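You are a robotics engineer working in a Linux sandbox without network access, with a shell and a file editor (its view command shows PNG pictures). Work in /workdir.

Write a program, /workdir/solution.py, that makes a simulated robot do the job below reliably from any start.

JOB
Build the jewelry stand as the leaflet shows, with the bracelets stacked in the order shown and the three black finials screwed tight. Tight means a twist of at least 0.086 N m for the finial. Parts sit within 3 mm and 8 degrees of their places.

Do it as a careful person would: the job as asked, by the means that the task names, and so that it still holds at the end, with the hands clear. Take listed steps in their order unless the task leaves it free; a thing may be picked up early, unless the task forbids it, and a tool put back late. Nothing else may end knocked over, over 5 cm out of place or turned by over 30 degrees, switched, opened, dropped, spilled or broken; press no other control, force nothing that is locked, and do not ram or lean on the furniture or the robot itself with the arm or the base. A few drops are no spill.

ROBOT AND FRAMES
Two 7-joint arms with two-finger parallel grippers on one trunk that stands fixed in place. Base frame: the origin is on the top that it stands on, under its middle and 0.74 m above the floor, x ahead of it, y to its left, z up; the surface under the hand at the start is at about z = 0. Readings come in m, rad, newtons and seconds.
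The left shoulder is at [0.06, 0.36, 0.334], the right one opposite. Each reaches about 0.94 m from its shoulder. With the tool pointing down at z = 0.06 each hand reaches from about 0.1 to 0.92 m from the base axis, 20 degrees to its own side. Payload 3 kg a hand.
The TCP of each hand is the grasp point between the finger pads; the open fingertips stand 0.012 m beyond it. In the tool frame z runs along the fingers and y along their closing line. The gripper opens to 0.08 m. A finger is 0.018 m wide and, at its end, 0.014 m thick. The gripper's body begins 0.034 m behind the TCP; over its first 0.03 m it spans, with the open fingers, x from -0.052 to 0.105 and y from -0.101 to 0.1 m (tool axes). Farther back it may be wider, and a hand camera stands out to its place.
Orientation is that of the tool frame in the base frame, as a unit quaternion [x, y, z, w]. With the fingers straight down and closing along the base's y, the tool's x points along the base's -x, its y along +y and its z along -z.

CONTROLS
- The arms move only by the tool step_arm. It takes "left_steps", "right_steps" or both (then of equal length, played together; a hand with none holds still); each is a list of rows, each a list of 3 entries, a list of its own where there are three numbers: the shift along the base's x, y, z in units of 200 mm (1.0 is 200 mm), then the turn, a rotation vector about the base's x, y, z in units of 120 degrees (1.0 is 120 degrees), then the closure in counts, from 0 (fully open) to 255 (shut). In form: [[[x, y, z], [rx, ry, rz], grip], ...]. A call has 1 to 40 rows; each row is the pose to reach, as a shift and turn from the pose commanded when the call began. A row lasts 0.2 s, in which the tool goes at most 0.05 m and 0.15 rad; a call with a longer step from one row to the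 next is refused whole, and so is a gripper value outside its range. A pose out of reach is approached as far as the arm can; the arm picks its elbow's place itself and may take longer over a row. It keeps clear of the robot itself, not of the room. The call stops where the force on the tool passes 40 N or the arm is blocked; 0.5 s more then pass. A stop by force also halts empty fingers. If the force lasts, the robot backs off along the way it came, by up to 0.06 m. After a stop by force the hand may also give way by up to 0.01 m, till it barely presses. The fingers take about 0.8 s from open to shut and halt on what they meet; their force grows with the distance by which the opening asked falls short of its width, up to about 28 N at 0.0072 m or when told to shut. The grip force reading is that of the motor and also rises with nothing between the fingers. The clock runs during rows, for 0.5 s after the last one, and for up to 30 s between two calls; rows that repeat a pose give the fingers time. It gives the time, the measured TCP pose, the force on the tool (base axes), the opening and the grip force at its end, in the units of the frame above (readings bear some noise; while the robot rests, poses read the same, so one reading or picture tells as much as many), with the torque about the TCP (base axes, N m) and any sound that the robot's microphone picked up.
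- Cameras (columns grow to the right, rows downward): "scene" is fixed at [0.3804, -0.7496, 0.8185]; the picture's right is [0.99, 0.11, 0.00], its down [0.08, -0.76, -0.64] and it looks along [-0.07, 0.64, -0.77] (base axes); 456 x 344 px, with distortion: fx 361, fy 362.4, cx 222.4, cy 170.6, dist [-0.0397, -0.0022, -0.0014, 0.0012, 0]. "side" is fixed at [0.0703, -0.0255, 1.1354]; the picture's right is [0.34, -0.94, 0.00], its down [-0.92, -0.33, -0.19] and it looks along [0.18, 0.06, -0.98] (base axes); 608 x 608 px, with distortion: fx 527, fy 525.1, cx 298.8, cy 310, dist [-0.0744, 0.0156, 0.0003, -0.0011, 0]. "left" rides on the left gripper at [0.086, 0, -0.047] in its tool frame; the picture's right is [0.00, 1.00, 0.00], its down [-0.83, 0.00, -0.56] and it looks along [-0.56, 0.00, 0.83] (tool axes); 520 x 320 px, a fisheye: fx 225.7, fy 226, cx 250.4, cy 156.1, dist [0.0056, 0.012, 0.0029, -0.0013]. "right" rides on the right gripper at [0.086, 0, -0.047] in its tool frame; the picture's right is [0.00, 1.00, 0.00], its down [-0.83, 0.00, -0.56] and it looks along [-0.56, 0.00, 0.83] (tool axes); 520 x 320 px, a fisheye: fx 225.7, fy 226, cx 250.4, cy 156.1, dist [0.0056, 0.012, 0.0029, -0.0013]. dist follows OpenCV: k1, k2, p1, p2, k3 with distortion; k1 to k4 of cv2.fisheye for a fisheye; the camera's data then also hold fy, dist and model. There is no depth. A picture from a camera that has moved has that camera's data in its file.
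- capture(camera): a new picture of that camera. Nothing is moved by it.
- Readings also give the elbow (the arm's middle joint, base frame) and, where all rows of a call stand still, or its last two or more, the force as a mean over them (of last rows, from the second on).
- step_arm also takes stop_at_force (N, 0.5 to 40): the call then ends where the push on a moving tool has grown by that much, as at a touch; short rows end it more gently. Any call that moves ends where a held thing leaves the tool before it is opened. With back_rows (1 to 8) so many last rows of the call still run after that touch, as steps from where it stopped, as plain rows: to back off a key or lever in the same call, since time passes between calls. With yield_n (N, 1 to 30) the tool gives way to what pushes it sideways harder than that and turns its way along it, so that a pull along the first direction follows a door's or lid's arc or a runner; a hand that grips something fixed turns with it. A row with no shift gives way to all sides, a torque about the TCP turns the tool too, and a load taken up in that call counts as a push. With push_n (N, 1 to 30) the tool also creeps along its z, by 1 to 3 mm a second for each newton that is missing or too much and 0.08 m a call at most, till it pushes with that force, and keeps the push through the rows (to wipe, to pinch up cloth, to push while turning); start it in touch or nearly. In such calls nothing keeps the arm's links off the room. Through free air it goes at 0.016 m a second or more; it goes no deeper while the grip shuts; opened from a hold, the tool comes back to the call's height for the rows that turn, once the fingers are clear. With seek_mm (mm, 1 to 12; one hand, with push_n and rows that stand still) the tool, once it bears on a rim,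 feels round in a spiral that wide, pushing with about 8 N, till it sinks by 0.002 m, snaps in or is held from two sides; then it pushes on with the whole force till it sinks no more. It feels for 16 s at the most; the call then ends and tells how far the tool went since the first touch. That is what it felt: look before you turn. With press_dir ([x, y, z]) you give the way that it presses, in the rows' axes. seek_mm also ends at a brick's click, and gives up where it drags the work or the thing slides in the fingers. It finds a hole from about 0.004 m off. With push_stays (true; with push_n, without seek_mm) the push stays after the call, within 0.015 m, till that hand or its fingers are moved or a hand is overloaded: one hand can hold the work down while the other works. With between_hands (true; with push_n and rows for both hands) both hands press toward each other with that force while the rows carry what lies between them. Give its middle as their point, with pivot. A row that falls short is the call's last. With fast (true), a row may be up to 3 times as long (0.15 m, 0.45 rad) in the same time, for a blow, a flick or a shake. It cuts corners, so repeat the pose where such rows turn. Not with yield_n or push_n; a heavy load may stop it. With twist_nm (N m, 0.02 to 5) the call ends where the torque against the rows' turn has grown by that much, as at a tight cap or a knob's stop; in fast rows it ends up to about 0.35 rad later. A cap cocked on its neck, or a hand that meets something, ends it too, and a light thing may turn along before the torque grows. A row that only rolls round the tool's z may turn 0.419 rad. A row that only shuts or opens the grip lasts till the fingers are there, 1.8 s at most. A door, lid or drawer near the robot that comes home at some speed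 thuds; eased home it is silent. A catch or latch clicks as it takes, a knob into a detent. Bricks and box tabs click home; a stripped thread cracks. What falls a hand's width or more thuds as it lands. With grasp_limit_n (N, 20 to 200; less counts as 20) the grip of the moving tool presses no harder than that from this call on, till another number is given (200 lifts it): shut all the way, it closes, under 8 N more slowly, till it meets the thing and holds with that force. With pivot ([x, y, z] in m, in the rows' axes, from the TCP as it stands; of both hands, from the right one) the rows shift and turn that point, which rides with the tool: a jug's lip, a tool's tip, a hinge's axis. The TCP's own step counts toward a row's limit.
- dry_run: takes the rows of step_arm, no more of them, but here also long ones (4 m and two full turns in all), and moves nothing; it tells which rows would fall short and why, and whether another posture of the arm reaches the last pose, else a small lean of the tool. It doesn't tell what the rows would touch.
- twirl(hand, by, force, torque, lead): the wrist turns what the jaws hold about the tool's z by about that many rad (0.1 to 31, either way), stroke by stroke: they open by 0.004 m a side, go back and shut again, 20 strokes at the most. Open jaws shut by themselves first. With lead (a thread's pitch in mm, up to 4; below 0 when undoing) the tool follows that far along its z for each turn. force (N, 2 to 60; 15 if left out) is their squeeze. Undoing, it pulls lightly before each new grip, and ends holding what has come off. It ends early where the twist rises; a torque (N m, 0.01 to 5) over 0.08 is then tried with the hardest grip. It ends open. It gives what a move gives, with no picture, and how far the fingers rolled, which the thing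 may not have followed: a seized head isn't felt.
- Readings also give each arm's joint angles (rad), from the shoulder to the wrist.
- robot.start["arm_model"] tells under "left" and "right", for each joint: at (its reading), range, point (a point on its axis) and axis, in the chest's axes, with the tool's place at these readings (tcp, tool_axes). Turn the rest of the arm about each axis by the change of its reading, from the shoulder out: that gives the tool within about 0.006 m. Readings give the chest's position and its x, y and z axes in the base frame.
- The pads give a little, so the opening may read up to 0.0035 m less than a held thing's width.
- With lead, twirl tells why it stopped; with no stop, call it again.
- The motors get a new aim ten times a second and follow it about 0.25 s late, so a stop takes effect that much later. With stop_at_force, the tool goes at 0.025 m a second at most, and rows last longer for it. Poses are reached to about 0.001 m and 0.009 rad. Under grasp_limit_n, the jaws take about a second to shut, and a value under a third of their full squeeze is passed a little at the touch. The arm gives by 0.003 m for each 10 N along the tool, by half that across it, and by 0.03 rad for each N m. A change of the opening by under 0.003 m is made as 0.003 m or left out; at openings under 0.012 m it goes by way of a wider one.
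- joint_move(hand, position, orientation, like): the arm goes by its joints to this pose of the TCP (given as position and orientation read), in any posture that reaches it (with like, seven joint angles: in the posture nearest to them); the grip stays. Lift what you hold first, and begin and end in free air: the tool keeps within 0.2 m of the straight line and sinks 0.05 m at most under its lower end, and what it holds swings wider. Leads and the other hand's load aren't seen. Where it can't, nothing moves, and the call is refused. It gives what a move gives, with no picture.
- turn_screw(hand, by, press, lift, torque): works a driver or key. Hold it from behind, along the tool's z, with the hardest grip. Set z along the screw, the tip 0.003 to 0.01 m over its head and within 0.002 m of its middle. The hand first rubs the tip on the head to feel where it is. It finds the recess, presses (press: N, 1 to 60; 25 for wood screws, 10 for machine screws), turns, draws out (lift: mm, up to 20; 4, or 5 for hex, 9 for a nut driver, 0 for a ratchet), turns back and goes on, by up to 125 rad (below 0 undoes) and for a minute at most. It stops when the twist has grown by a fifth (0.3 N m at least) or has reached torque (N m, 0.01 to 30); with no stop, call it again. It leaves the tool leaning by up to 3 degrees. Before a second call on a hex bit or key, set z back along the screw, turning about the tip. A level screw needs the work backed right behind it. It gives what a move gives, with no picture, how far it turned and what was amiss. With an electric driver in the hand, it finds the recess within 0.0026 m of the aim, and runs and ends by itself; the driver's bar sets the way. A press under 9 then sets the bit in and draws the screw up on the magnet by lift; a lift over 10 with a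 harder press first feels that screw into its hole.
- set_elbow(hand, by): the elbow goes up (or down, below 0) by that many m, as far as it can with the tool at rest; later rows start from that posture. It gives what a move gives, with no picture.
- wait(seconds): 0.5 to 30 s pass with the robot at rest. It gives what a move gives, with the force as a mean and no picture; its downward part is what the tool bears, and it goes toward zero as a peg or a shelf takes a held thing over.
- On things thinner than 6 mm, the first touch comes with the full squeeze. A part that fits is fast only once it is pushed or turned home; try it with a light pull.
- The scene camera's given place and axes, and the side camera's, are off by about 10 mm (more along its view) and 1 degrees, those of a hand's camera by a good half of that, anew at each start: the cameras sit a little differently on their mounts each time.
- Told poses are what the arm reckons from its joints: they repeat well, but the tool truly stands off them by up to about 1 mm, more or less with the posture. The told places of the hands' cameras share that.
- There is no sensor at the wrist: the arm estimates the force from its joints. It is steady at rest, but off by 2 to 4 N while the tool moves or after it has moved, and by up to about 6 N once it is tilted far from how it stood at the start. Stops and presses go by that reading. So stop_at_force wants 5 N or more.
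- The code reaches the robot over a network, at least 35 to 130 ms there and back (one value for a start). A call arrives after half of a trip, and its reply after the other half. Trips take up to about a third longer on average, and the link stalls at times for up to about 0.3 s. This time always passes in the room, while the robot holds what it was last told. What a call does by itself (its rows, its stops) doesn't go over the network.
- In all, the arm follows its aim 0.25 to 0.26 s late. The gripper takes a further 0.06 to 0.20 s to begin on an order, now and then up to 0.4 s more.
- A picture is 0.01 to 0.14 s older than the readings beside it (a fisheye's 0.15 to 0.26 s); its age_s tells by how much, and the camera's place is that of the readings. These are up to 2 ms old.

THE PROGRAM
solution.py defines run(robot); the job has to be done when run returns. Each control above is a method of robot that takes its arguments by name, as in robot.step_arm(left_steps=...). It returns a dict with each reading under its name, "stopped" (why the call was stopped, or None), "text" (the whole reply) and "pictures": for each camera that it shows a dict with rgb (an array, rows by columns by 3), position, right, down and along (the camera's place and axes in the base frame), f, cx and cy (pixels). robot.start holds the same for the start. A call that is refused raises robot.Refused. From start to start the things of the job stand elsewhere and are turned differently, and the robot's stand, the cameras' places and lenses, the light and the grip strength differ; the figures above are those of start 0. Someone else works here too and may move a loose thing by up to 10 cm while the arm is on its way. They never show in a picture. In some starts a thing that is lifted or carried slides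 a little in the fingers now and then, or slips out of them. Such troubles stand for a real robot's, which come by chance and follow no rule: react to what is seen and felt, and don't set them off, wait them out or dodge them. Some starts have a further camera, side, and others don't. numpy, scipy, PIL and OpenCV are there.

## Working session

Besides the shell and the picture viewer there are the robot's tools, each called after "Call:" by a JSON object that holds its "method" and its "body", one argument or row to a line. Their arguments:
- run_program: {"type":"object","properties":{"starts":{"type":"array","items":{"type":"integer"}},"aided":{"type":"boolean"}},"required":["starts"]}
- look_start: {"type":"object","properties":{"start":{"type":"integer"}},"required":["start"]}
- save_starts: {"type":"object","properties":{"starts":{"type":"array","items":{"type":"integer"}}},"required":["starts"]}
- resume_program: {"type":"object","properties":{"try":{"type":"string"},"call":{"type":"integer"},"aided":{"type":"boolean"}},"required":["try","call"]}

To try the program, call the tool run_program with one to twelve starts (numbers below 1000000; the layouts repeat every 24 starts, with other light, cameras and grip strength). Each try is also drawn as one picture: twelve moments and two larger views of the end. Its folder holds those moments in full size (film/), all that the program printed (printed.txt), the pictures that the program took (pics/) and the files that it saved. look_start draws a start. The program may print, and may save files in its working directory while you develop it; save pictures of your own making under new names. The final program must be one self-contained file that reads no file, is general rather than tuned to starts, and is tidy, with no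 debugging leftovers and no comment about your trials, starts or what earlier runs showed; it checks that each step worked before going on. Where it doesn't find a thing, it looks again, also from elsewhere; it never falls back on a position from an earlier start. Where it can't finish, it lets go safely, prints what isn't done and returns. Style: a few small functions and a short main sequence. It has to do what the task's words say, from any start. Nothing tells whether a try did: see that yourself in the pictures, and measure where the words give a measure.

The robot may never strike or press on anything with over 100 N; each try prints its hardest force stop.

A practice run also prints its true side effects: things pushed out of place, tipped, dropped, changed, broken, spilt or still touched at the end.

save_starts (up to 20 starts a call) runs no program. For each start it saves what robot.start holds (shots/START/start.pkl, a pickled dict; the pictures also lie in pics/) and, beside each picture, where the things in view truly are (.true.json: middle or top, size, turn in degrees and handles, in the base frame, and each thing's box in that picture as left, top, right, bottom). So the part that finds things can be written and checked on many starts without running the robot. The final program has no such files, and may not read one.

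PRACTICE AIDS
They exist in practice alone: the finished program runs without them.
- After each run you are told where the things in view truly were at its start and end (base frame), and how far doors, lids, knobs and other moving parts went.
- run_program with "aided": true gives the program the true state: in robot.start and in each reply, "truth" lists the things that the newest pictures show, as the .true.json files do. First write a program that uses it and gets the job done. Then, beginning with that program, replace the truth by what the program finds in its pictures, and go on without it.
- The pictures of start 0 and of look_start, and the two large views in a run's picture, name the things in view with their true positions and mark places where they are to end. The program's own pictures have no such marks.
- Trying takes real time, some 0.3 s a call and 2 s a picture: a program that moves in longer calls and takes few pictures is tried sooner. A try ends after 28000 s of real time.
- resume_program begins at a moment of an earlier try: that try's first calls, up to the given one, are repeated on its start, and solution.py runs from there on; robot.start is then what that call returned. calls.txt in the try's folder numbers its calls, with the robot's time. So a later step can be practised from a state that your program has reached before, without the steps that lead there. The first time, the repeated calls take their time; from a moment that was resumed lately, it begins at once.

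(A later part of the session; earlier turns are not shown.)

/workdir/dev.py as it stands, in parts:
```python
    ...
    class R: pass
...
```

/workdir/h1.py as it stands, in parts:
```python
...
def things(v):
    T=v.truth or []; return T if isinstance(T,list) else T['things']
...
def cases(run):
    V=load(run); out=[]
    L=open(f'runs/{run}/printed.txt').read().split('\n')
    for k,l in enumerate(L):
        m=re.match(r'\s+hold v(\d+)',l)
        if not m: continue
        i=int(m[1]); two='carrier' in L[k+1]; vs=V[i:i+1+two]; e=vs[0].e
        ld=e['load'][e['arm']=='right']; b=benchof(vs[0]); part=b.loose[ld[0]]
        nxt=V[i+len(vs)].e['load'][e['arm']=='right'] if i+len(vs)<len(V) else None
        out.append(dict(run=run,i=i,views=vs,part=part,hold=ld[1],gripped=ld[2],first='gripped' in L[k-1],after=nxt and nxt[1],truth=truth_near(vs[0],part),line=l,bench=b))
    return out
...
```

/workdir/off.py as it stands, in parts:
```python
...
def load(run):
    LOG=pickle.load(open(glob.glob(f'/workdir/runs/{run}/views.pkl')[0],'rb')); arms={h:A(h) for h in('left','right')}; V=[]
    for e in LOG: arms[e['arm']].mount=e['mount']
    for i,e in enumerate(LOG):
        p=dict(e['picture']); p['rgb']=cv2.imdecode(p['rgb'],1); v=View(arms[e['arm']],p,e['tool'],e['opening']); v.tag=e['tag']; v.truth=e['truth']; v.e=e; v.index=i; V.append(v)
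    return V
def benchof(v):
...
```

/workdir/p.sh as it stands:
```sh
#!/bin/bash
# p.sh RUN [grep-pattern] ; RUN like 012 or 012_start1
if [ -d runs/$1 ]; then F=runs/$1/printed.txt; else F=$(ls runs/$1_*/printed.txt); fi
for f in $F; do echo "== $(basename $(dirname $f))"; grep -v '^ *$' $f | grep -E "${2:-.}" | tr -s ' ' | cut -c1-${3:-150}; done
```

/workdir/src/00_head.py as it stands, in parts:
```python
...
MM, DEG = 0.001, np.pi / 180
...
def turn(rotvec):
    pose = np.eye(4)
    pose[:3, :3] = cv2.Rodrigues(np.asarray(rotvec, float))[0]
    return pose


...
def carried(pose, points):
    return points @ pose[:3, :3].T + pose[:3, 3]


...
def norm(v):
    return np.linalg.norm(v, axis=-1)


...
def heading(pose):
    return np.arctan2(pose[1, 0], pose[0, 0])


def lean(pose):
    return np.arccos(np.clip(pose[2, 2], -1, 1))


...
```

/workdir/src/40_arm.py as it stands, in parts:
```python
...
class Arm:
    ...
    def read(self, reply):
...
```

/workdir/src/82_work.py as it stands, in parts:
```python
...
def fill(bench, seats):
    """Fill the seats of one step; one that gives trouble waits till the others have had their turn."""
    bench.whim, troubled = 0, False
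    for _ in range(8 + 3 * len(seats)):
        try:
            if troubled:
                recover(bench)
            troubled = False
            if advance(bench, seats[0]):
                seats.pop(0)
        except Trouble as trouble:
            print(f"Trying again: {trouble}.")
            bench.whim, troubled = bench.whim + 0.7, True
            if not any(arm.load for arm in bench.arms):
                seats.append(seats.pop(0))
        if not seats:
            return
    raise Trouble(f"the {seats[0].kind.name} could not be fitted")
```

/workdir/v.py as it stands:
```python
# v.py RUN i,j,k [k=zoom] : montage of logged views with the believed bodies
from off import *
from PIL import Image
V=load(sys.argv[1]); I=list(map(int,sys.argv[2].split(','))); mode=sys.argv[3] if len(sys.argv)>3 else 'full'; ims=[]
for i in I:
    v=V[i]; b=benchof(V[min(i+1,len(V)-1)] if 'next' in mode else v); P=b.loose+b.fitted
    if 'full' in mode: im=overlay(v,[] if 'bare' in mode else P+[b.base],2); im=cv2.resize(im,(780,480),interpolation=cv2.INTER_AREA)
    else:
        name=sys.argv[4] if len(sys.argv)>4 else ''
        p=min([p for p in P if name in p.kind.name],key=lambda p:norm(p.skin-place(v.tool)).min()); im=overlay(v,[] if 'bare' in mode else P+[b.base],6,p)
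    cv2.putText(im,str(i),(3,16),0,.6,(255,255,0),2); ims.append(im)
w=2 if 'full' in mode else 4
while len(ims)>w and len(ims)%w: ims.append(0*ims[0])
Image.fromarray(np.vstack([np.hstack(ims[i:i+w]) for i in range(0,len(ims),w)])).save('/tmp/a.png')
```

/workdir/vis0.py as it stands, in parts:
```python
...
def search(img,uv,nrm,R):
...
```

Call:
{"method": "run_program", "body": {
  "starts": [0,1,2,4,6,10,15,16],
  "aided": true
}}

```text
start 0: the program ran to its end; ended at 1451 s after 933 calls; force stops 0; side effects: none; picture: runs/020_start0/film.png
truly, at the start (base frame, m): marble base middle [0.346, -0.05, 0.026], turned -90.0 degrees; bracelet column middle [0.404, -0.26, 0.042], turned -34.0 degrees; resin bracelet middle [0.218, -0.394, 0.014], turned 129.0 degrees; resin bracelet middle [0.198, -0.276, 0.012], turned 176.0 degrees; resin bracelet middle [0.479, -0.406, 0.014], turned -68.0 degrees; ring cone middle [0.399, 0.16, 0.035], turned -177.0 degrees; ring cone middle [0.447, -0.054, 0.035], turned 84.0 degrees; earring cup middle [0.464, -0.125, 0.015], turned -90.0 degrees; tall brass post middle [0.441, 0.205, 0.111], turned -90.0 degrees; necklace bar middle [0.306, 0.36, 0.01], turned 42.0 degrees; medium brass post middle [0.441, 0.26, 0.091], turned -90.0 degrees; necklace bar middle [0.384, 0.299, 0.015], turned -84.0 degrees; short brass post middle [0.441, 0.15, 0.071], turned -90.0 degrees; necklace bar middle [0.197, -0.013, 0.013], turned 62.0 degrees; finial middle [0.213, 0.393, 0.012], turned 94.0 degrees; finial middle [0.209, 0.218, 0.016], turned -105.0 degrees
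truly, at the end (base frame, m): marble base middle [0.346, -0.05, 0.026], turned -90.0 degrees; bracelet column middle [0.32, 0.038, 0.06], turned 13.0 degrees; resin bracelet middle [0.32, 0.038, 0.032], turned -172.0 degrees; resin bracelet middle [0.32, 0.038, 0.048], turned -34.0 degrees; resin bracelet middle [0.32, 0.038, 0.064], turned -7.0 degrees; ring cone middle [0.314, -0.086, 0.053], turned -66.0 degrees; ring cone middle [0.314, -0.038, 0.053], turned 119.0 degrees; earring cup middle [0.318, -0.148, 0.027], turned 31.0 degrees; tall brass post middle [0.394, 0.04, 0.129], turned 90.0 degrees; necklace bar middle [0.372, 0.417, 0.009], turned -147.0 degrees; medium brass post middle [0.394, -0.05, 0.109], turned -180.0 degrees; necklace bar middle [0.395, -0.141, 0.143], turned -88.0 degrees; short brass post middle [0.394, -0.14, 0.089], turned -90.0 degrees; necklace bar middle [0.394, -0.05, 0.183], turned -91.0 degrees; finial middle [0.213, 0.393, 0.012], turned 94.0 degrees; finial middle [0.209, 0.218, 0.015], turned -106.0 degrees

start 1: the program ran to its end; ended at 1784 s after 947 calls; force stops 0; side effects: none; picture: runs/020_start1/film.png
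truly, at the start (base frame, m): marble base middle [0.346, -0.05, 0.026], turned -90.0 degrees; bracelet column middle [0.46, -0.202, 0.042], turned 9.0 degrees; resin bracelet middle [0.211, -0.428, 0.012], turned -135.0 degrees; resin bracelet middle [0.237, -0.282, 0.014], turned -153.0 degrees; resin bracelet middle [0.357, -0.411, 0.014], turned -35.0 degrees; ring cone middle [0.479, 0.069, 0.035], turned -19.0 degrees; ring cone middle [0.374, -0.254, 0.035], turned 10.0 degrees; earring cup middle [0.464, -0.125, 0.015], turned -90.0 degrees; tall brass post middle [0.441, 0.205, 0.111], turned -90.0 degrees; necklace bar middle [0.466, 0.353, 0.015], turned -100.0 degrees; medium brass post middle [0.441, 0.26, 0.091], turned -90.0 degrees; necklace bar middle [0.187, 0.342, 0.009], turned 81.0 degrees; short brass post middle [0.441, 0.15, 0.071], turned -90.0 degrees; necklace bar middle [0.198, 0.007, 0.012], turned -108.0 degrees; finial middle [0.257, 0.198, 0.018], turned 93.0 degrees; finial middle [0.332, 0.395, 0.012], turned 177.0 degrees
truly, at the end (base frame, m): marble base middle [0.347, -0.05, 0.026], turned -90.0 degrees; bracelet column middle [0.321, 0.039, 0.06], turned 34.0 degrees; resin bracelet middle [0.321, 0.039, 0.032], turned 74.0 degrees; resin bracelet middle [0.322, 0.038, 0.048], turned -91.0 degrees; resin bracelet middle [0.322, 0.038, 0.064], turned 55.0 degrees; ring cone middle [0.315, -0.086, 0.053], turned 55.0 degrees; ring cone middle [0.315, -0.038, 0.053], turned 71.0 degrees; earring cup middle [0.319, -0.147, 0.027], turned -62.0 degrees; tall brass post middle [0.395, 0.04, 0.129], turned 91.0 degrees; necklace bar middle [0.394, -0.14, 0.143], turned -93.0 degrees; medium brass post middle [0.394, -0.05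, 0.109], turned -180.0 degrees; necklace bar middle [0.395, 0.04, 0.223], turned 90.0 degrees; short brass post middle [0.394, -0.14, 0.089], turned 92.0 degrees; necklace bar middle [0.394, -0.05, 0.183], turned 89.0 degrees; finial middle [0.394, -0.14, 0.155], turned 78.0 degrees; finial middle [0.395, 0.04, 0.235], turned -92.0 degrees

start 2: the program ran to its end; ended at 1943 s after 1342 calls; force stops 0; side effects: none; picture: runs/020_start2/film.png
truly, at the start (base frame, m): marble base middle [0.346, -0.05, 0.026], turned -90.0 degrees; bracelet column middle [0.456, -0.27, 0.042], turned -21.0 degrees; resin bracelet middle [0.275, -0.397, 0.014], turned -32.0 degrees; resin bracelet middle [0.286, -0.265, 0.014], turned -90.0 degrees; resin bracelet middle [0.457, -0.392, 0.014], turned -136.0 degrees; ring cone middle [0.401, 0.15, 0.035], turned -129.0 degrees; ring cone middle [0.485, 0.088, 0.035], turned 102.0 degrees; earring cup middle [0.464, -0.125, 0.015], turned -90.0 degrees; tall brass post middle [0.441, 0.205, 0.111], turned -90.0 degrees; necklace bar middle [0.469, 0.31, 0.015], turned 167.0 degrees; medium brass post middle [0.441, 0.26, 0.091], turned -90.0 degrees; necklace bar middle [0.239, 0.368, 0.01], turned 45.0 degrees; short brass post middle [0.441, 0.15, 0.071], turned -90.0 degrees; necklace bar middle [0.356, 0.19, 0.023], turned -90.0 degrees; finial middle [0.21, 0.149, 0.016], turned -3.0 degrees; finial middle [0.249, 0.099, 0.018], turned 96.0 degrees
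truly, at the end (base frame, m): marble base middle [0.346, -0.05, 0.026], turned -90.0 degrees; bracelet column middle [0.32, 0.038, 0.06], turned 10.0 degrees; resin bracelet middle [0.32, 0.038, 0.032], turned -177.0 degrees; resin bracelet middle [0.32, 0.037, 0.048], turned 89.0 degrees; resin bracelet middle [0.32, 0.039, 0.064], turned 151.0 degrees; ring cone middle [0.314, -0.086, 0.053], turned -26.0 degrees; ring cone middle [0.314, -0.038, 0.053], turned 163.0 degrees; earring cup middle [0.318, -0.148, 0.027], turned -30.0 degrees; tall brass post middle [0.394, 0.04, 0.129], turned -90.0 degrees; necklace bar middle [0.394, -0.05, 0.183], turned 90.0 degrees; medium brass post middle [0.394, -0.05, 0.109], turned 180.0 degrees; necklace bar middle [0.357, 0.297, 0.015], turned 30.0 degrees; short brass post middle [0.394, -0.14, 0.089], turned -90.0 degrees; necklace bar middle [0.394, -0.14, 0.143], turned -94.0 degrees; finial middle [0.21, 0.149, 0.016], turned -4.0 degrees; finial middle [0.249, 0.099, 0.018], turned 96.0 degrees

start 4: the program ran to its end; ended at 2340 s after 1181 calls; force stops 0; side effects: none; picture: runs/020_start4/film.png
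truly, at the start (base frame, m): marble base middle [0.346, 0.05, 0.026], turned -90.0 degrees; bracelet column middle [0.423, -0.175, 0.042], turned -4.0 degrees; resin bracelet middle [0.202, -0.307, 0.012], turned -153.0 degrees; resin bracelet middle [0.233, -0.191, 0.014], turned 156.0 degrees; resin bracelet middle [0.408, -0.314, 0.014], turned 140.0 degrees; ring cone middle [0.479, 0.26, 0.035], turned -148.0 degrees; ring cone middle [0.466, 0.195, 0.035], turned 0.0 degrees; earring cup middle [0.464, -0.025, 0.015], turned -90.0 degrees; tall brass post middle [0.441, 0.305, 0.111], turned -90.0 degrees; necklace bar middle [0.316, 0.48, 0.012], turned 145.0 degrees; medium brass post middle [0.441, 0.36, 0.091], turned -90.0 degrees; necklace bar middle [0.48, 0.357, 0.015], turned 101.0 degrees; short brass post middle [0.441, 0.25, 0.071], turned -90.0 degrees; necklace bar middle [0.328, 0.354, 0.02], turned -59.0 degrees; finial middle [0.405, 0.343, 0.018], turned 148.0 degrees; finial middle [0.249, 0.305, 0.018], turned -166.0 degrees
truly, at the end (base frame, m): marble base middle [0.346, 0.05, 0.026], turned -90.0 degrees; bracelet column middle [0.32, 0.139, 0.06], turned 56.0 degrees; resin bracelet middle [0.32, 0.138, 0.032], turned 102.0 degrees; resin bracelet middle [0.316, 0.14, 0.048], turned 7.0 degrees; resin bracelet middle [0.316, 0.141, 0.064], turned 33.0 degrees; ring cone middle [0.314, 0.011, 0.055], turned 127.0 degrees; ring cone middle [0.311, 0.064, 0.055], turned -32.0 degrees; earring cup middle [0.319, -0.048, 0.027], turned -45.0 degrees; tall brass post middle [0.363, 0.13, 0.044], turned -33.0 degrees; necklace bar middle [0.394, -0.04, 0.143], turned -93.0 degrees; medium brass post middle [0.394, 0.05, 0.109],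 turned -179.0 degrees; necklace bar middle [0.394, 0.05, 0.183], turned -90.0 degrees; short brass post middle [0.394, -0.04, 0.089], turned -178.0 degrees; necklace bar middle [0.322, 0.042, 0.061], turned -26.0 degrees; finial middle [0.394, -0.04, 0.155], turned 35.0 degrees; finial middle [0.315, 0.031, 0.064], turned 166.0 degrees

start 6: the program ran to its end; ended at 2505 s after 1661 calls; force stops 0; side effects: none; picture: runs/020_start6/film.png
truly, at the start (base frame, m): marble base middle [0.252, 0.108, 0.026], turned 90.0 degrees; bracelet column middle [0.407, -0.121, 0.042], turned 178.0 degrees; resin bracelet middle [0.236, -0.23, 0.014], turned -90.0 degrees; resin bracelet middle [0.11, -0.215, 0.008], turned -92.0 degrees; resin bracelet middle [0.332, -0.221, 0.014], turned -173.0 degrees; ring cone middle [0.43, 0.252, 0.035], turned 11.0 degrees; ring cone middle [0.302, -0.11, 0.035], turned 166.0 degrees; earring cup middle [0.389, -0.001, 0.015], turned -123.0 degrees; tall brass post middle [0.391, 0.355, 0.111], turned -90.0 degrees; necklace bar middle [0.301, 0.551, 0.009], turned -178.0 degrees; medium brass post middle [0.391, 0.41, 0.091], turned -90.0 degrees; necklace bar middle [0.297, 0.362, 0.021], turned 31.0 degrees; short brass post middle [0.391, 0.3, 0.071], turned -90.0 degrees; necklace bar middle [0.461, 0.463, 0.009], turned -98.0 degrees; finial middle [0.193, 0.55, 0.012], turned 11.0 degrees; finial middle [0.379, 0.472, 0.018], turned -80.0 degrees
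truly, at the end (base frame, m): marble base middle [0.253, 0.108, 0.026], turned 90.0 degrees; bracelet column middle [0.278, 0.02, 0.06], turned -151.0 degrees; resin bracelet middle [0.277, 0.018, 0.032], turned 89.0 degrees; resin bracelet middle [0.277, 0.017, 0.048], turned -30.0 degrees; resin bracelet middle [0.278, 0.021, 0.064], turned 37.0 degrees; ring cone middle [0.285, 0.144, 0.053], turned 69.0 degrees; ring cone middle [0.285, 0.096, 0.053], turned 16.0 degrees; earring cup middle [0.282, 0.205, 0.027], turned 43.0 degrees; tall brass post middle [0.204, 0.018, 0.129], turned 1.0 degrees; necklace bar middle [0.205, 0.198, 0.143], turned 90.0 degrees; medium brass post middle [0.205, 0.108, 0.109], turned -178.0 degrees; necklace bar middle [0.205, 0.108, 0.183], turned -92.0 degrees; short brass post middle [0.205, 0.198, 0.089], turned 178.0 degrees; necklace bar middle [0.204, 0.018, 0.223], turned -94.0 degrees; finial middle [0.205, 0.198, 0.155], turned -159.0 degrees; finial middle [0.204, 0.018, 0.235], turned 158.0 degrees

start 10: the program ran to its end; ended at 1234 s after 846 calls; force stops 0; side effects: jew bar0 is still touched; picture: runs/020_start10/film.png
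truly, at the start (base frame, m): marble base middle [0.243, -0.031, 0.026], turned 0.0 degrees; bracelet column middle [0.414, -0.319, 0.042], turned -96.0 degrees; resin bracelet middle [0.229, -0.454, 0.014], turned -90.0 degrees; resin bracelet middle [0.23, -0.339, 0.014], turned -90.0 degrees; resin bracelet middle [0.368, -0.511, 0.014], turned -136.0 degrees; ring cone middle [0.432, -0.05, 0.035], turned -176.0 degrees; ring cone middle [0.393, -0.133, 0.035], turned 78.0 degrees; earring cup middle [0.377, -0.233, 0.015], turned 18.0 degrees; tall brass post middle [0.386, 0.131, 0.111], turned -90.0 degrees; necklace bar middle [0.304, 0.274, 0.015], turned 87.0 degrees; medium brass post middle [0.386, 0.186, 0.091], turned -90.0 degrees; necklace bar middle [0.234, 0.32, 0.012], turned 67.0 degrees; short brass post middle [0.386, 0.076, 0.071], turned -90.0 degrees; necklace bar middle [0.347, 0.138, 0.015], turned -84.0 degrees; finial middle [0.372, 0.255, 0.018], turned 169.0 degrees; finial middle [0.188, 0.099, 0.018], turned 150.0 degrees
truly, at the end (base frame, m): marble base middle [0.243, -0.031, 0.026], turned 0.0 degrees; bracelet column middle [0.155, -0.057, 0.06], turned -51.0 degrees; resin bracelet middle [0.155, -0.056, 0.032], turned -3.0 degrees; resin bracelet middle [0.158, -0.058, 0.048], turned -80.0 degrees; resin bracelet middle [0.154, -0.057, 0.064], turned -134.0 degrees; ring cone middle [0.231, -0.063, 0.053], turned -143.0 degrees; ring cone middle [0.278, -0.062, 0.053], turned -60.0 degrees; earring cup middle [0.341, -0.057, 0.027], turned 93.0 degrees; tall brass post middle [0.152, 0.017, 0.129], turned -180.0 degrees; necklace bar middle [0.332, -0.002, 0.18], turned -179.0 degrees; medium brass post middle [0.242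, 0.017, 0.109], turned -90.0 degrees; necklace bar middle [0.234, 0.321, 0.012], turned 67.0 degrees; short brass post middle [0.34, 0.004, 0.105], turned 90.0 degrees; necklace bar middle [0.347, 0.138, 0.015], turned -84.0 degrees; finial middle [0.342, 0.248, 0.018], turned 169.0 degrees; finial middle [0.188, 0.099, 0.018], turned 150.0 degrees

start 15: the program ran to its end; ended at 1757 s after 969 calls; force stops 0; side effects: none; picture: runs/020_start15/film.png
truly, at the start (base frame, m): marble base middle [0.346, -0.05, 0.026], turned -90.0 degrees; bracelet column middle [0.417, -0.271, 0.042], turned 58.0 degrees; resin bracelet middle [0.219, -0.409, 0.014], turned 121.0 degrees; resin bracelet middle [0.236, -0.273, 0.014], turned 10.0 degrees; resin bracelet middle [0.343, -0.362, 0.014], turned 89.0 degrees; ring cone middle [0.455, 0.057, 0.035], turned 100.0 degrees; ring cone middle [0.447, 0.005, 0.035], turned -108.0 degrees; earring cup middle [0.464, -0.125, 0.015], turned -90.0 degrees; tall brass post middle [0.441, 0.205, 0.111], turned -90.0 degrees; necklace bar middle [0.217, 0.222, 0.018], turned -150.0 degrees; medium brass post middle [0.441, 0.26, 0.091], turned -90.0 degrees; necklace bar middle [0.235, 0.007, 0.015], turned 85.0 degrees; short brass post middle [0.441, 0.15, 0.071], turned -90.0 degrees; necklace bar middle [0.326, 0.19, 0.023], turned -120.0 degrees; finial middle [0.238, 0.397, 0.012], turned 34.0 degrees; finial middle [0.435, 0.365, 0.012], turned -5.0 degrees
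truly, at the end (base frame, m): marble base middle [0.347, -0.05, 0.026], turned -90.0 degrees; bracelet column middle [0.321, 0.038, 0.06], turned -59.0 degrees; resin bracelet middle [0.321, 0.038, 0.032], turned 166.0 degrees; resin bracelet middle [0.321, 0.037, 0.048], turned 68.0 degrees; resin bracelet middle [0.322, 0.039, 0.064], turned 130.0 degrees; ring cone middle [0.315, -0.086, 0.053], turned 69.0 degrees; ring cone middle [0.315, -0.038, 0.053], turned -90.0 degrees; earring cup middle [0.319, -0.147, 0.027], turned -29.0 degrees; tall brass post middle [0.395, 0.04, 0.129], turned 91.0 degrees; necklace bar middle [0.395, -0.05, 0.183], turned -92.0 degrees; medium brass post middle [0.395, -0.05, 0.109], turned 92.0 degrees; necklace bar middle [0.395, 0.04, 0.223], turned 91.0 degrees; short brass post middle [0.394, -0.14, 0.089], turned -88.0 degrees; necklace bar middle [0.394, -0.14, 0.143], turned -92.0 degrees; finial middle [0.395, 0.04, 0.235], turned -84.0 degrees; finial middle [0.394, -0.14, 0.155], turned -8.0 degrees

start 16: the program ran to its end; ended at 2342 s after 1390 calls; force stops 0; side effects: none; picture: runs/020_start16/film.png
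truly, at the start (base frame, m): marble base middle [0.349, 0.04, 0.026], turned -90.0 degrees; bracelet column middle [0.459, -0.179, 0.042], turned 162.0 degrees; resin bracelet middle [0.202, -0.324, 0.012], turned -155.0 degrees; resin bracelet middle [0.126, -0.156, 0.008], turned 80.0 degrees; resin bracelet middle [0.44, -0.309, 0.014], turned -71.0 degrees; ring cone middle [0.464, 0.155, 0.035], turned 48.0 degrees; ring cone middle [0.37, -0.126, 0.035], turned -96.0 degrees; earring cup middle [0.468, 0.038, 0.015], turned -93.0 degrees; tall brass post middle [0.444, 0.295, 0.111], turned -90.0 degrees; necklace bar middle [0.206, 0.039, 0.009], turned -89.0 degrees; medium brass post middle [0.444, 0.35, 0.091], turned -90.0 degrees; necklace bar middle [0.464, 0.429, 0.015], turned -122.0 degrees; short brass post middle [0.444, 0.24, 0.071], turned -90.0 degrees; necklace bar middle [0.201, 0.38, 0.01], turned -16.0 degrees; finial middle [0.489, 0.318, 0.018], turned -78.0 degrees; finial middle [0.287, 0.448, 0.015], turned -148.0 degrees
truly, at the end (base frame, m): marble base middle [0.349, 0.04, 0.026], turned -90.0 degrees; bracelet column middle [0.323, 0.128, 0.06], turned -135.0 degrees; resin bracelet middle [0.323, 0.127, 0.032], turned -109.0 degrees; resin bracelet middle [0.319, 0.129, 0.048], turned -54.0 degrees; resin bracelet middle [0.319, 0.129, 0.064], turned -72.0 degrees; ring cone middle [0.317, 0.004, 0.053], turned 2.0 degrees; ring cone middle [0.314, 0.053, 0.055], turned -141.0 degrees; earring cup middle [0.321, -0.058, 0.027], turned -141.0 degrees; tall brass post middle [0.374, 0.124, 0.043], turned 157.0 degrees; necklace bar middle [0.397, 0.04, 0.183], turned -90.0 degrees; medium brass post middle [0.397, 0.04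, 0.109], turned -179.0 degrees; necklace bar middle [0.397, -0.05, 0.143], turned 87.0 degrees; short brass post middle [0.397, -0.05, 0.089], turned -178.0 degrees; necklace bar middle [0.348, 0.032, 0.061], turned 146.0 degrees; finial middle [0.397, -0.05, 0.155], turned 157.0 degrees; finial middle [0.397, 0.04, 0.195], turned 10.0 degrees
```

```bash
cd /workdir; for s in 0 1 2 4 6 10 15 16; do ./p.sh 020_start$s '##|Trying|Not done|Error|DONE|!!|^[a-zA-Z_.]*Trouble' 200 | sed -e 's/[a-z]* joints allow[^|]*|//g' -e 's/Trying again/T/' | cut -c1-125 | uniq -c | head -12; done
```

```text
      1 == 020_start0
      1  !! joint_move was refused: it found no way there; nothing moved left [ 1.18 0.24 -0.32 2.9 0.69 -0.32 0.11] [ 0.21 -0.53 0.4
      1  !! joint_move was refused: it found no way there; nothing moved left [-1.58 0.11 2.43 2.47 2.48 -0.57 -1.85] [ 1.08 0.48 -0.
      1  ## left step_arm t198 v30 left hand out of reach, approached as far as the arm can: row 3 (row 3: joint 6, 7 at its end (1 i
      1  ## left step_arm t199 v30 left hand out of reach, approached as far as the arm can: row 1 (row 1: joint 6, 7 at its end (1 i
      1 !!swing left [-1.58 0.11 2.43 2.47 2.48 -0.57 -1.85] [ 1.08 0.48 -0. 2.05 -0.1 0.98 -3.29] [-0.45 -0.8 -0. 2.3 -0. 1.5 0. ]
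      1 T: the left arm stopped on its way.
      6 T: the left arm has no clear way.
      1  !! joint_move was refused: it found no way there; nothing moved left [-0.32 1.05 1.6 1.98 1.85 -0.57 -3.64] [-0.25 -0.74 0.7
      1 T: the fingers met something on their way down to the bar.
      1 == 020_start1
      1 0.00 -0.02 0.00 0.01 0.00 -0.05 0.04 0.02 -0.08 0.03 0.00 0.02 0.16 0.03 0.06 0.02 0.02 0.00 0.02 0.01 0.00 0.00 0.04 -0.06 0
      1 DONE
      1 == 020_start2
      1  !! joint_move was refused: it found no way there; nothing moved left [ 1.44 0.36 -0.45 2.88 0.76 -0.42 0.33] [ 0.6 -0.5 0. 2
      2 T: the bar does not go in.
      1 == 020_start4
      1  ## left step_arm t1589 v202  head pan, tilt: [0.178, 1.094] | heard: thud
      1 Not done: the finial on the tall post did not come tight.
      1 == 020_start6
      3 T: the bar does not go in.
      7 T: no finial is in sight and within reach.
      1 DONE
      1 == 020_start10
     11 T: the seat of the bar is not where it was.
      1 == 020_start15
      1 T: the teal bracelet is not where it was.
      1  !! joint_move was refused: it found no way there; nothing moved right [ 0.62 -0.5 -0.01 2.3 -0.01 1.34 -2.31] [-0.15 0.12 -0
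      1  !! joint_move was refused: it found no way there; nothing moved left [-0.53 0.23 0.31 2.62 0.76 0.61 -2.58] [-0.14 0.29 0.15
      1 DONE
      1 == 020_start16
      1  !! joint_move was refused: it found no way there; nothing moved left [ 0.15 0.14 -0.1 2.88 -0.18 0.9 -0.05] [ 0.6 -0.3 0. 1.
      2 T: the finial does not go in.
      1 T: the seat of the finial is not where it was.
      1  ## left step_arm t1854 v278  heard: thud
      1 Not done: the finial on the tall post did not come tight.
```

```bash
cd /workdir && ./p.sh 020_start4 . 170 | grep -B9 -A3 'heard: thud' | cut -c1-170; ./p.sh 020_start16 . 170 | grep -B6 -A2 'heard: thud'; grep -n " 15[5-9][0-9]\.[0-9] s" runs/020_start4/calls.txt | tr '\n' ';'
```

```text
 peck left 5.4 [ 0.2 -1.6 1.4] True [ 0.85 -0.53 5.42 0.74 -0.28 -0.04]
 peck left 4.7 [-0.2 -0.9 0.2] True [ 0.35 -0.61 4.7 0.48 -0.38 0.01]
 peck left 4.6 [ 0. -1.3 0.4] True [ 0.25 -0.75 4.62 0.82 -0.36 -0.07]
 peck left 4.7 [-0.5 -0.8 0.7] True [ 0.37 0.01 4.67 -0.16 -0.1 -0.05]
 peck left 4.7 [-1.4 -0.9 0.7] True [-0.01 -0.15 4.66 -0.31 0.05 0. ]
 peck left 4.6 [ 0.2 -0.4 0.4] True [ 0.11 -0.56 4.56 -0.21 0.01 -0.1 ]
 hold v199 fit 0.72 alt 0.78 w 23.0 [ -6.73 -0.11 -1.97 0. -24.21 -0. ] SLID
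 carrier fit 0.47 [-2.26 0.08 -0.05 -0.07 -1.69 -0.54]
 peck left -4.0 [ 1. -1.2 -2.1] False [-0.28 -0.32 -4.02 -0.41 -0.21 0.19]
 ## left step_arm t1589 v202 left joints allow a turn about the tool's z of: [3.316, -2.443] | head pan, tilt: [0.178, 1.094] | heard: thud
-0.01 0.00 0.00 0.01 -0.01 -0.01 0.00 0.00 0.01 0.02 -0.01 -0.01 0.00 0.00 -0.03 0.00 0.00 0.01 -0.02 0.00 0.01 0.00 0.05 -0.06 0.02 -0.01 0.00 0.01 0.00 0.01 0.01 0.00 0
 carrier fit 0.00 [-0. 0. 0. 0. 0. 0.]
 seated v202 fit 0.40 [-0.45 -0.43 -2.02 -0.01 0.01 0.12] 
Trying again: the seat of the finial is not where it was.
 base gain 0.00 [ 1.47 -0.33 0. -0. 0. 0.42]
 stock fini 0.63
 hold v275 fit 0.83 alt 0.88 w 22.4 [ -1.25 -0.3 -4.76 -0. -25.23 0. ] SLID
 carrier fit 0.33 [-1.03 -7.2 -0.03 0.67 -0.51 1.35]
 peck left -3.4 [-5.3 2. -1.1] False [ 0.34 -0.32 -3.37 -0.04 -0.07 -0.23]
 ## left step_arm t1854 v278 left joints allow a turn about the tool's z of: [3.316, -2.443] | heard: thud
0.00 -0.01 0.01 0.02 0.00 0.00 -0.02 0.05 0.00 0.02 -0.04 -0.09 0.01 0.01 -0.03 0.02 0.00 0.00 0.00 0.00 0.01 0.00 -0.02 0.02 0.00 -0.01* 0.00* 0.00* 0.02* 0.00* 0.02* 0.
 carrier fit 0.00 [ 0. 0. 0. -0. 0. -0.]
889:889 1550.3 s step_arm;890:890 1552.3 s step_arm;891:891 1553.4 s wait;892:892 1553.5 s capture;893:893 1554.8 s step_arm;894:894 1555.8 s step_arm;895:895 1557.6 s step_arm;896:896 1558.7 s wait;897:897 1558.7 s capture;898:898 1560.0 s step_arm;899:899 1561.0 s step_arm;900:900 1562.9 s step_arm;901:901 1564.0 s wait;902:902 1564.1 s capture;903:903 1565.4 s step_arm;904:904 1566.4 s step_arm;905:905 1568.2 s step_arm;906:906 1569.3 s wait;907:907 1569.4 s capture;908:908 1570.6 s step_arm;909:909 1572.2 s step_arm;910:910 1573.4 s joint_move;911:911 1574.6 s step_arm;912:912 1575.7 s wait;913:913 1575.8 s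 capture;914:914 1577.2 s step_arm;915:915 1578.3 s wait;916:916 1578.4 s capture;917:917 1581.8 s step_arm;918:918 1583.2 s step_arm;919:919 1585.8 s step_arm;920:920 1586.9 s wait;921:921 1587.0 s capture;922:922 1588.6 s step_arm;923:923 1589.6 s step_arm;924:924 1597.6 s step_arm;925:925 1598.8 s step_arm;
```

```bash
cd /workdir && python3 v.py 020_start4 199,201,202,203 full,bare
```

```text
(no output)
```

View /tmp/a.png

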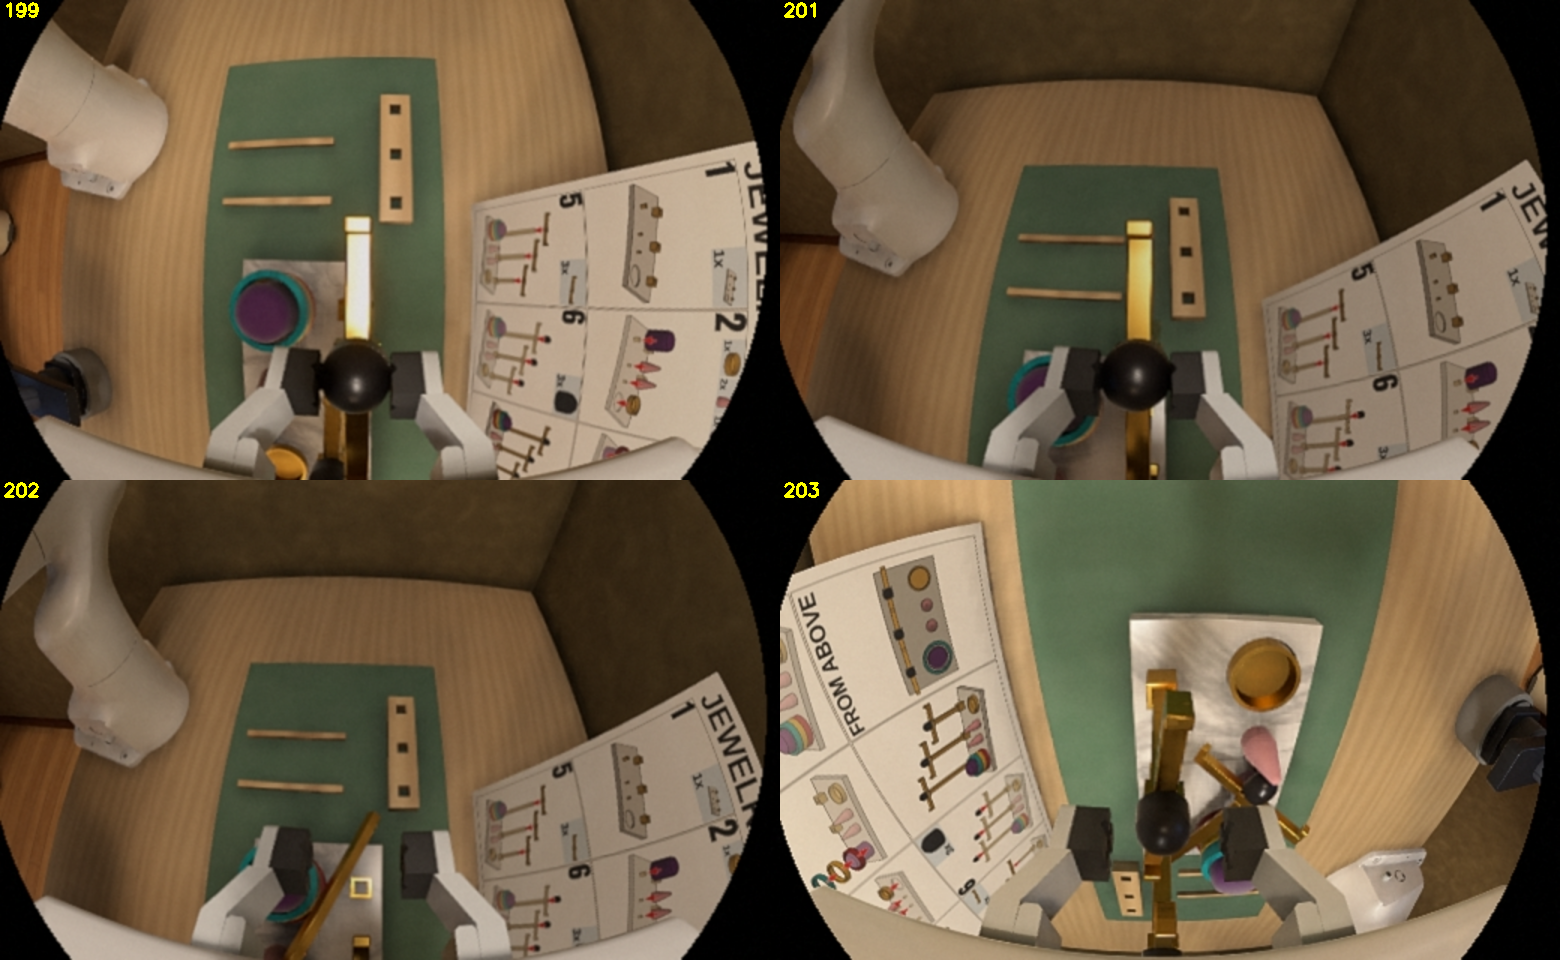

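```bash
cd /workdir && ./p.sh 020_start4 . 120 | grep -B17 'heard: thud' | head -9; ./p.sh 020_start16 . 120 | tac | grep -m1 -B16 '^finial' | tac; cat > pk.py <<'E'
# pk.py RUN a b kind : truth of the load at views a..b vs belief
from h1 import *
V=load(sys.argv[1])
for v in V[int(sys.argv[2]):int(sys.argv[3])+1]:
    ld=v.e['load'][v.e['arm']=='right']
    if not ld: continue
    p=benchof(v).loose[ld[0]]
    print(v.index,'belief',p.middle/MM,'lean %.0f'%(lean(p.pose)/DEG),' '.join('%s(%d,%d,%d y%d t%d)'%(t['name'].split()[-1],*np.round(np.array(t['centre'])*1000),t['yaw'],t['tilt']) for t in things(v) if norm((np.array(t['centre'])-p.middle)[:2])<.025))
E
python3 pk.py 020_start4 189 195
```

```text
finial left [208.04 488.78 9.37]
 settle v185 fit 0.65 lean 7.1 off flat 2.4 [212.47 484.93 11.99]
 hover v189 fit 0.91 col 0.57 [0.04 0.41 0. ] pitch 33
 gripped [-0.11 0.94 0.7 0.09 -0.1 -0.06] [-0.4 0.4 -2.1] 0.0227 True
 hold v190 fit 0.72 alt 0.75 w 22.7 [-0.12 0.52 -0.77 -0.04 -0.28 -0.02] SLID
 hold v191 fit 0.87 alt 0.89 w 22.7 [ 2.85 0.34 -2.69 -0.05 -3.78 -0.03] SLID
 carrier fit 0.68 [-0.14 3.06 -0.04 -0.29 1.27 0.95]
 peck left 8.1 [-1.1 0.6 2.4] True [ 0.56 -0.52 8.12 -0.07 -0.5 -0.25]
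 peck left 7.9 [-0.8 0.5 1.7] True [ 0.64 0.16 7.92 -0.16 -0.43 -0.22]
 peck left 7.9 [-3.1 1.3 1.1] True [ 0.26 -0.27 7.92 -0.07 -0.5 -0.25]
 peck left 7.8 [-0.7 0.5 0.9] True [ 0.68 -1.5 7.82 -0.07 -0.5 -0.25]
 peck left 3.5 [-3.2 2.3 1.4] True [ 1.17 -0.52 3.52 -0.07 -0.5 -0.25]
 peck left 3.6 [-1.9 1.3 1.7] True [ 0.57 -0.66 3.62 -0.02 -0.26 -0.18]
 hold v199 fit 0.84 alt 0.82 w 22.7 [-0.32 0.19 -0.05 -0.02 -0.08 -0.01] 
 carrier fit 0.45 [ 2.01 -3.28 -0.02 0.79 -0.39 2.19]
 peck left 25.2 [-2.1 1.6 3.3] True [-0.04 -0.45 25.18 0.45 -0.08 -0.33]
 peck left 25.0 [-2.7 1.1 3.7] True [-0.14 -0.75 24.98 0.45 -0.08 -0.33]
189 belief [397.4 140.9 245.5] lean 0 post(396,140,129 y-90 t1) bar(397,140,223 y-89 t1) finial(397,140,241 y178 t6)
190 belief [397.3 141.1 245.6] lean 0 post(396,140,129 y-90 t1) bar(397,140,223 y-90 t1) finial(397,140,241 y178 t6)
191 belief [395.3 142.4 248.7] lean 0 post(394,140,129 y-90 t0) bar(395,140,223 y-90 t0) finial(395,141,244 y178 t6)
192 belief [394.8 142.4 245.5] lean 0 post(394,141,129 y-90 t1) bar(395,142,223 y-90 t1) finial(395,141,241 y178 t5)
193 belief [394.2 142.1 245.3] lean 0 post(394,141,129 y-90 t0) bar(394,142,223 y-90 t0) finial(394,141,241 y178 t5)
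194 belief [393.5 140.9 245.1] lean 0 post(394,140,129 y-90 t0) bar(393,139,224 y-90 t0) finial(393,140,241 y178 t0)
195 belief [393.1 138.4 244.6] lean 0 post(394,139,129 y-90 t1) bar(393,137,223 y-90 t1) finial(393,138,240 y178 t1)
```

```bash
cd /workdir && cat > h5.py <<'E'
# first aim of each carry: planned-true, fit-true (tool frame), carrier offset, pecks
from h1 import *
for run in sys.argv[2:]:
    L=open(f'runs/{run}/printed.txt').read().split('\n'); plan=None
    for c in cases(run):
        if not re.search(sys.argv[1],c['part'].kind.name): continue
        if c['first']: plan=c['hold']; continue
        if len(c['views'])<2 or plan is None or c['after'] is None: continue
        k=L.index(c['line']); pk=[]
        for l in L[k+2:]:
            if 'peck' not in l: break
            pk.append(l.split()[2])
        T=c['views'][0].tool; m=c['part'].shape.middle; R=turn(-heading(T)*Z)[:3,:3]
        t=np.array(c['truth']['centre']) if c['truth'] else carried(T@plan,m)
        off=np.array(L[k+1].split('[')[1].strip(' ]').split(),float)
        print(run[2]+run[9:],c['i'],'p%.0f'%(np.arcsin(T[2,0])/DEG),'t%s'%(c['truth'] and c['truth']['tilt']),R@(carried(T@plan,m)-t)/MM,R@(carried(T@c['after'],m)-t)/MM,'l%.0f'%(lean(T@c['after'])/DEG),'c'+L[k+1].split()[2][1:],(R@off[:3])[:2],len(pk),*pk[:1],*pk[1:][-1:]); plan=None
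E
R="019_start5 019_start9 $(ls runs | grep ^020)"; python3 h5.py finial $R | tr -s ' '; echo; python3 h5.py bar $R | tr -s ' '
```

```text
95 160 p11 t0 [-0.6 -0.4 0.2] [ 0.1 -0.3 1.2] l0 c.70 [0.3 0.4] 1 0.2
95 170 p22 t0 [ 0.4 -0.2 -0.4] [-0.8 -0.1 -0.1] l8 c.66 [1.7 0.3] 1 -0.3
95 180 p0 tNone [0. 0. 0.] [0.6 0.1 1.7] l0 c.75 [-1.1 0.2] 1 0.0
99 170 p10 tNone [0. 0. 0.] [ 0.9 -0.3 3.1] l0 c.55 [-1.3 -0.1] 3 5.9 1.4
99 189 p10 t2 [-0.2 0.1 -0.3] [ 0.5 -0.3 2.7] l0 c.56 [-0.7 1. ] 1 0.6
99 206 p-12 t0 [ 0.2 -0.1 -0.7] [ 1. -0.5 1.9] l0 c.57 [0.7 0.6] 1 -0.2
01 166 p1 t0 [ 0. -0.6 0.5] [ 0.8 -0.7 1.2] l0 c.60 [0.6 0.3] 1 0.2
01 175 p18 tNone [0. 0. 0.] [ 1.7 -0.6 2.5] l0 c.65 [-2. -1.1] 3 4.5 2.0
01 186 p-12 t0 [0.4 0. 0.1] [0.2 0.2 0.2] l0 c.75 [-0.4 -0.5] 1 0.6
015 168 p12 t0 [ 0.1 -0.1 -0.3] [ 0.7 -0.4 0.9] l0 c.59 [ 0.4 -0. ] 1 -0.1
015 177 p0 tNone [0. 0. 0.] [ 0.9 -0.2 1. ] l0 c.66 [ 0.1 -0.5] 1 1.0
015 186 p20 t13 [ 0.2 0.2 -0.2] [-2.4 -0.3 -1.6] l0 c.71 [-2.6 -1.6] 1 0.1
016 165 p-0 t0 [-0.8 0.2 -0.4] [0.6 0.5 1.9] l0 c.57 [-1.1 -0.1] 2 5.2 0.7
016 182 p5 t7 [-0.8 -0.1 -0.3] [-0.7 0.1 1.2] l0 c.64 [-0.8 0.5] 1 1.0
016 191 p33 tNone [0. 0. 0.] [ 1.2 -0.6 4.3] l4 c.68 [ 3. -0.6] 6 8.1 3.6
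04 160 p-0 t0 [-1.3 0.3 0. ] [-0.3 0.4 0.9] l0 c.68 [ 0.7 -0.6] 1 1.0
04 169 p22 tNone [0. 0. 0.] [ 0.1 -0.1 0.4] l0 c.74 [-1.1 -0.7] 1 0.6
04 178 p42 t9 [-0.8 -0.1 0.6] [ 1.6 -0.2 4.8] l0 c.57 [ 5. -2.2] 6 9.4 9.4
06 288 p-0 t0 [0.1 0.1 0.2] [ 1.5 -0.3 1.5] l0 c.59 [ 2. -1.1] 1 0.4
06 304 p12 tNone [0. 0. 0.] [ 0.8 -0. 1.2] l0 c.49 [1.7 0.1] 1 0.4
06 355 p6 t6 [ 0.2 0.5 -0. ] [-0. 0.2 0.5] l0 c.72 [-0.8 -1.6] 1 -0.0

95 121 p1 t1 [-1.1 -0.2 0. ] [-0.4 -0.3 1.2] l1 c.63 [ 0.1 -0.3] 1 0.1
95 138 p-0 t0 [-0.3 0.5 -0.6] [0.1 0.2 0.8] l0 c.59 [0.5 0.1] 1 0.2
95 148 p44 t1 [-0.4 -1. -0.9] [-0.8 -0.5 1.1] l1 c.73 [-2.4 -1.9] 3 9.4 0.2
99 126 p1 t1 [-0.7 -0.1 -0.2] [ 0.3 -0.6 2.3] l1 c.65 [-0.3 -1.2] 1 0.9
99 136 p0 t0 [ 0.1 0.9 -0.3] [0.5 0.6 1.1] l1 c.65 [ 0.3 -0.2] 1 0.4
99 153 p-12 t1 [ 0.8 0.5 -1.1] [ 0.1 -0.3 0.7] l0 c.62 [0. 0.6] 1 0.7
00 131 p0 t0 [ 0.3 0.1 -0.4] [0.8 1. 0.9] l1 c.58 [-0.6 0.9] 3 10.9 1.4
00 157 p-12 t0 [ 0.7 0.6 -0.1] [0.5 0.7 0.3] l0 c.64 [-1.2 -0. ] 1 1.2
01 117 p-0 t1 [-0.7 0.8 -0.6] [-1.1 1. -0.5] l0 c.60 [ 0. -0.6] 1 -0.6
01 134 p-12 t0 [-0.6 -0.4 0.1] [ 1. -0.6 0.4] l1 c.68 [ 0.6 -0.1] 1 0.2
01 156 p13 t1 [ 0.2 -0.8 -0. ] [-0.2 -0.8 0.2] l0 c.64 [ 0.3 -0.3] 1 -0.1
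010 130 p57 t24 [ 0.4 -0.1 -0.4] [-0.8 -0.9 -4.2] l2 c.00 [0. 0.] 0
015 117 p1 t1 [ 0.8 -0.4 -0.3] [ 0.8 -1. 0.2] l1 c.53 [-0.2 0. ] 1 0.5
015 134 p0 t0 [ 0.5 -0. -0. ] [-1. 0.2 -0.5] l1 c.56 [-0.5 0.4] 1 0.1
015 151 p12 t0 [-0.1 0.6 0.2] [-0.8 -0.1 -0.5] l1 c.55 [0.1 0.8] 1 -0.2
016 109 p0 t0 [ 0.1 -0.3 -0.1] [-0.3 0.2 1.1] l0 c.62 [-0.2 0.2] 1 0.0
016 133 p1 t1 [0.5 0.8 0.2] [0.4 0.6 0.5] l1 c.66 [-0.4 0.2] 1 0.4
016 155 p-0 t0 [-0.4 -0.2 -0.2] [-0.8 0.4 0.7] l0 c.70 [-0.4 0.4] 1 0.7
02 109 p12 t0 [ 0. 0.2 -0.2] [-1.6 -0.3 0. ] l15 c.61 [ 0.1 -1.3] 6 8.0 10.2
02 174 p13 t1 [ 0.8 -0.3 -0.2] [-5.8 -1. -4.8] l12 c.58 [-0.4 -0.5] 6 14.6 14.3
04 116 p0 t0 [-1.1 -0.3 -0.2] [-1.3 -0.6 0. ] l0 c.57 [-0.4 -0.9] 1 1.0
04 133 p0 t0 [-0.4 0.2 -0.5] [ 0.4 -0.4 0.4] l1 c.64 [-0.3 -0.2] 1 1.7
04 150 p-0 t1 [ 0.5 -0.3 0.2] [ 1.2 -0.3 1.4] l1 c.63 [-0.3 0.6] 1 1.5
06 105 p23 t0 [ 1.2 0.3 -0. ] [-1.1 -0. -2. ] l0 c.65 [-0. 0.4] 2 6.3 -2.9
06 123 p12 t0 [-0.5 0.2 0. ] [-6.4 1. -4.2] l15 c.62 [ 0.4 -0.3] 6 15.0 14.6
06 271 p-0 t0 [0.7 0.2 0.3] [0.4 0.1 0.8] l0 c.56 [ 0.7 -1. ] 1 -0.1
```

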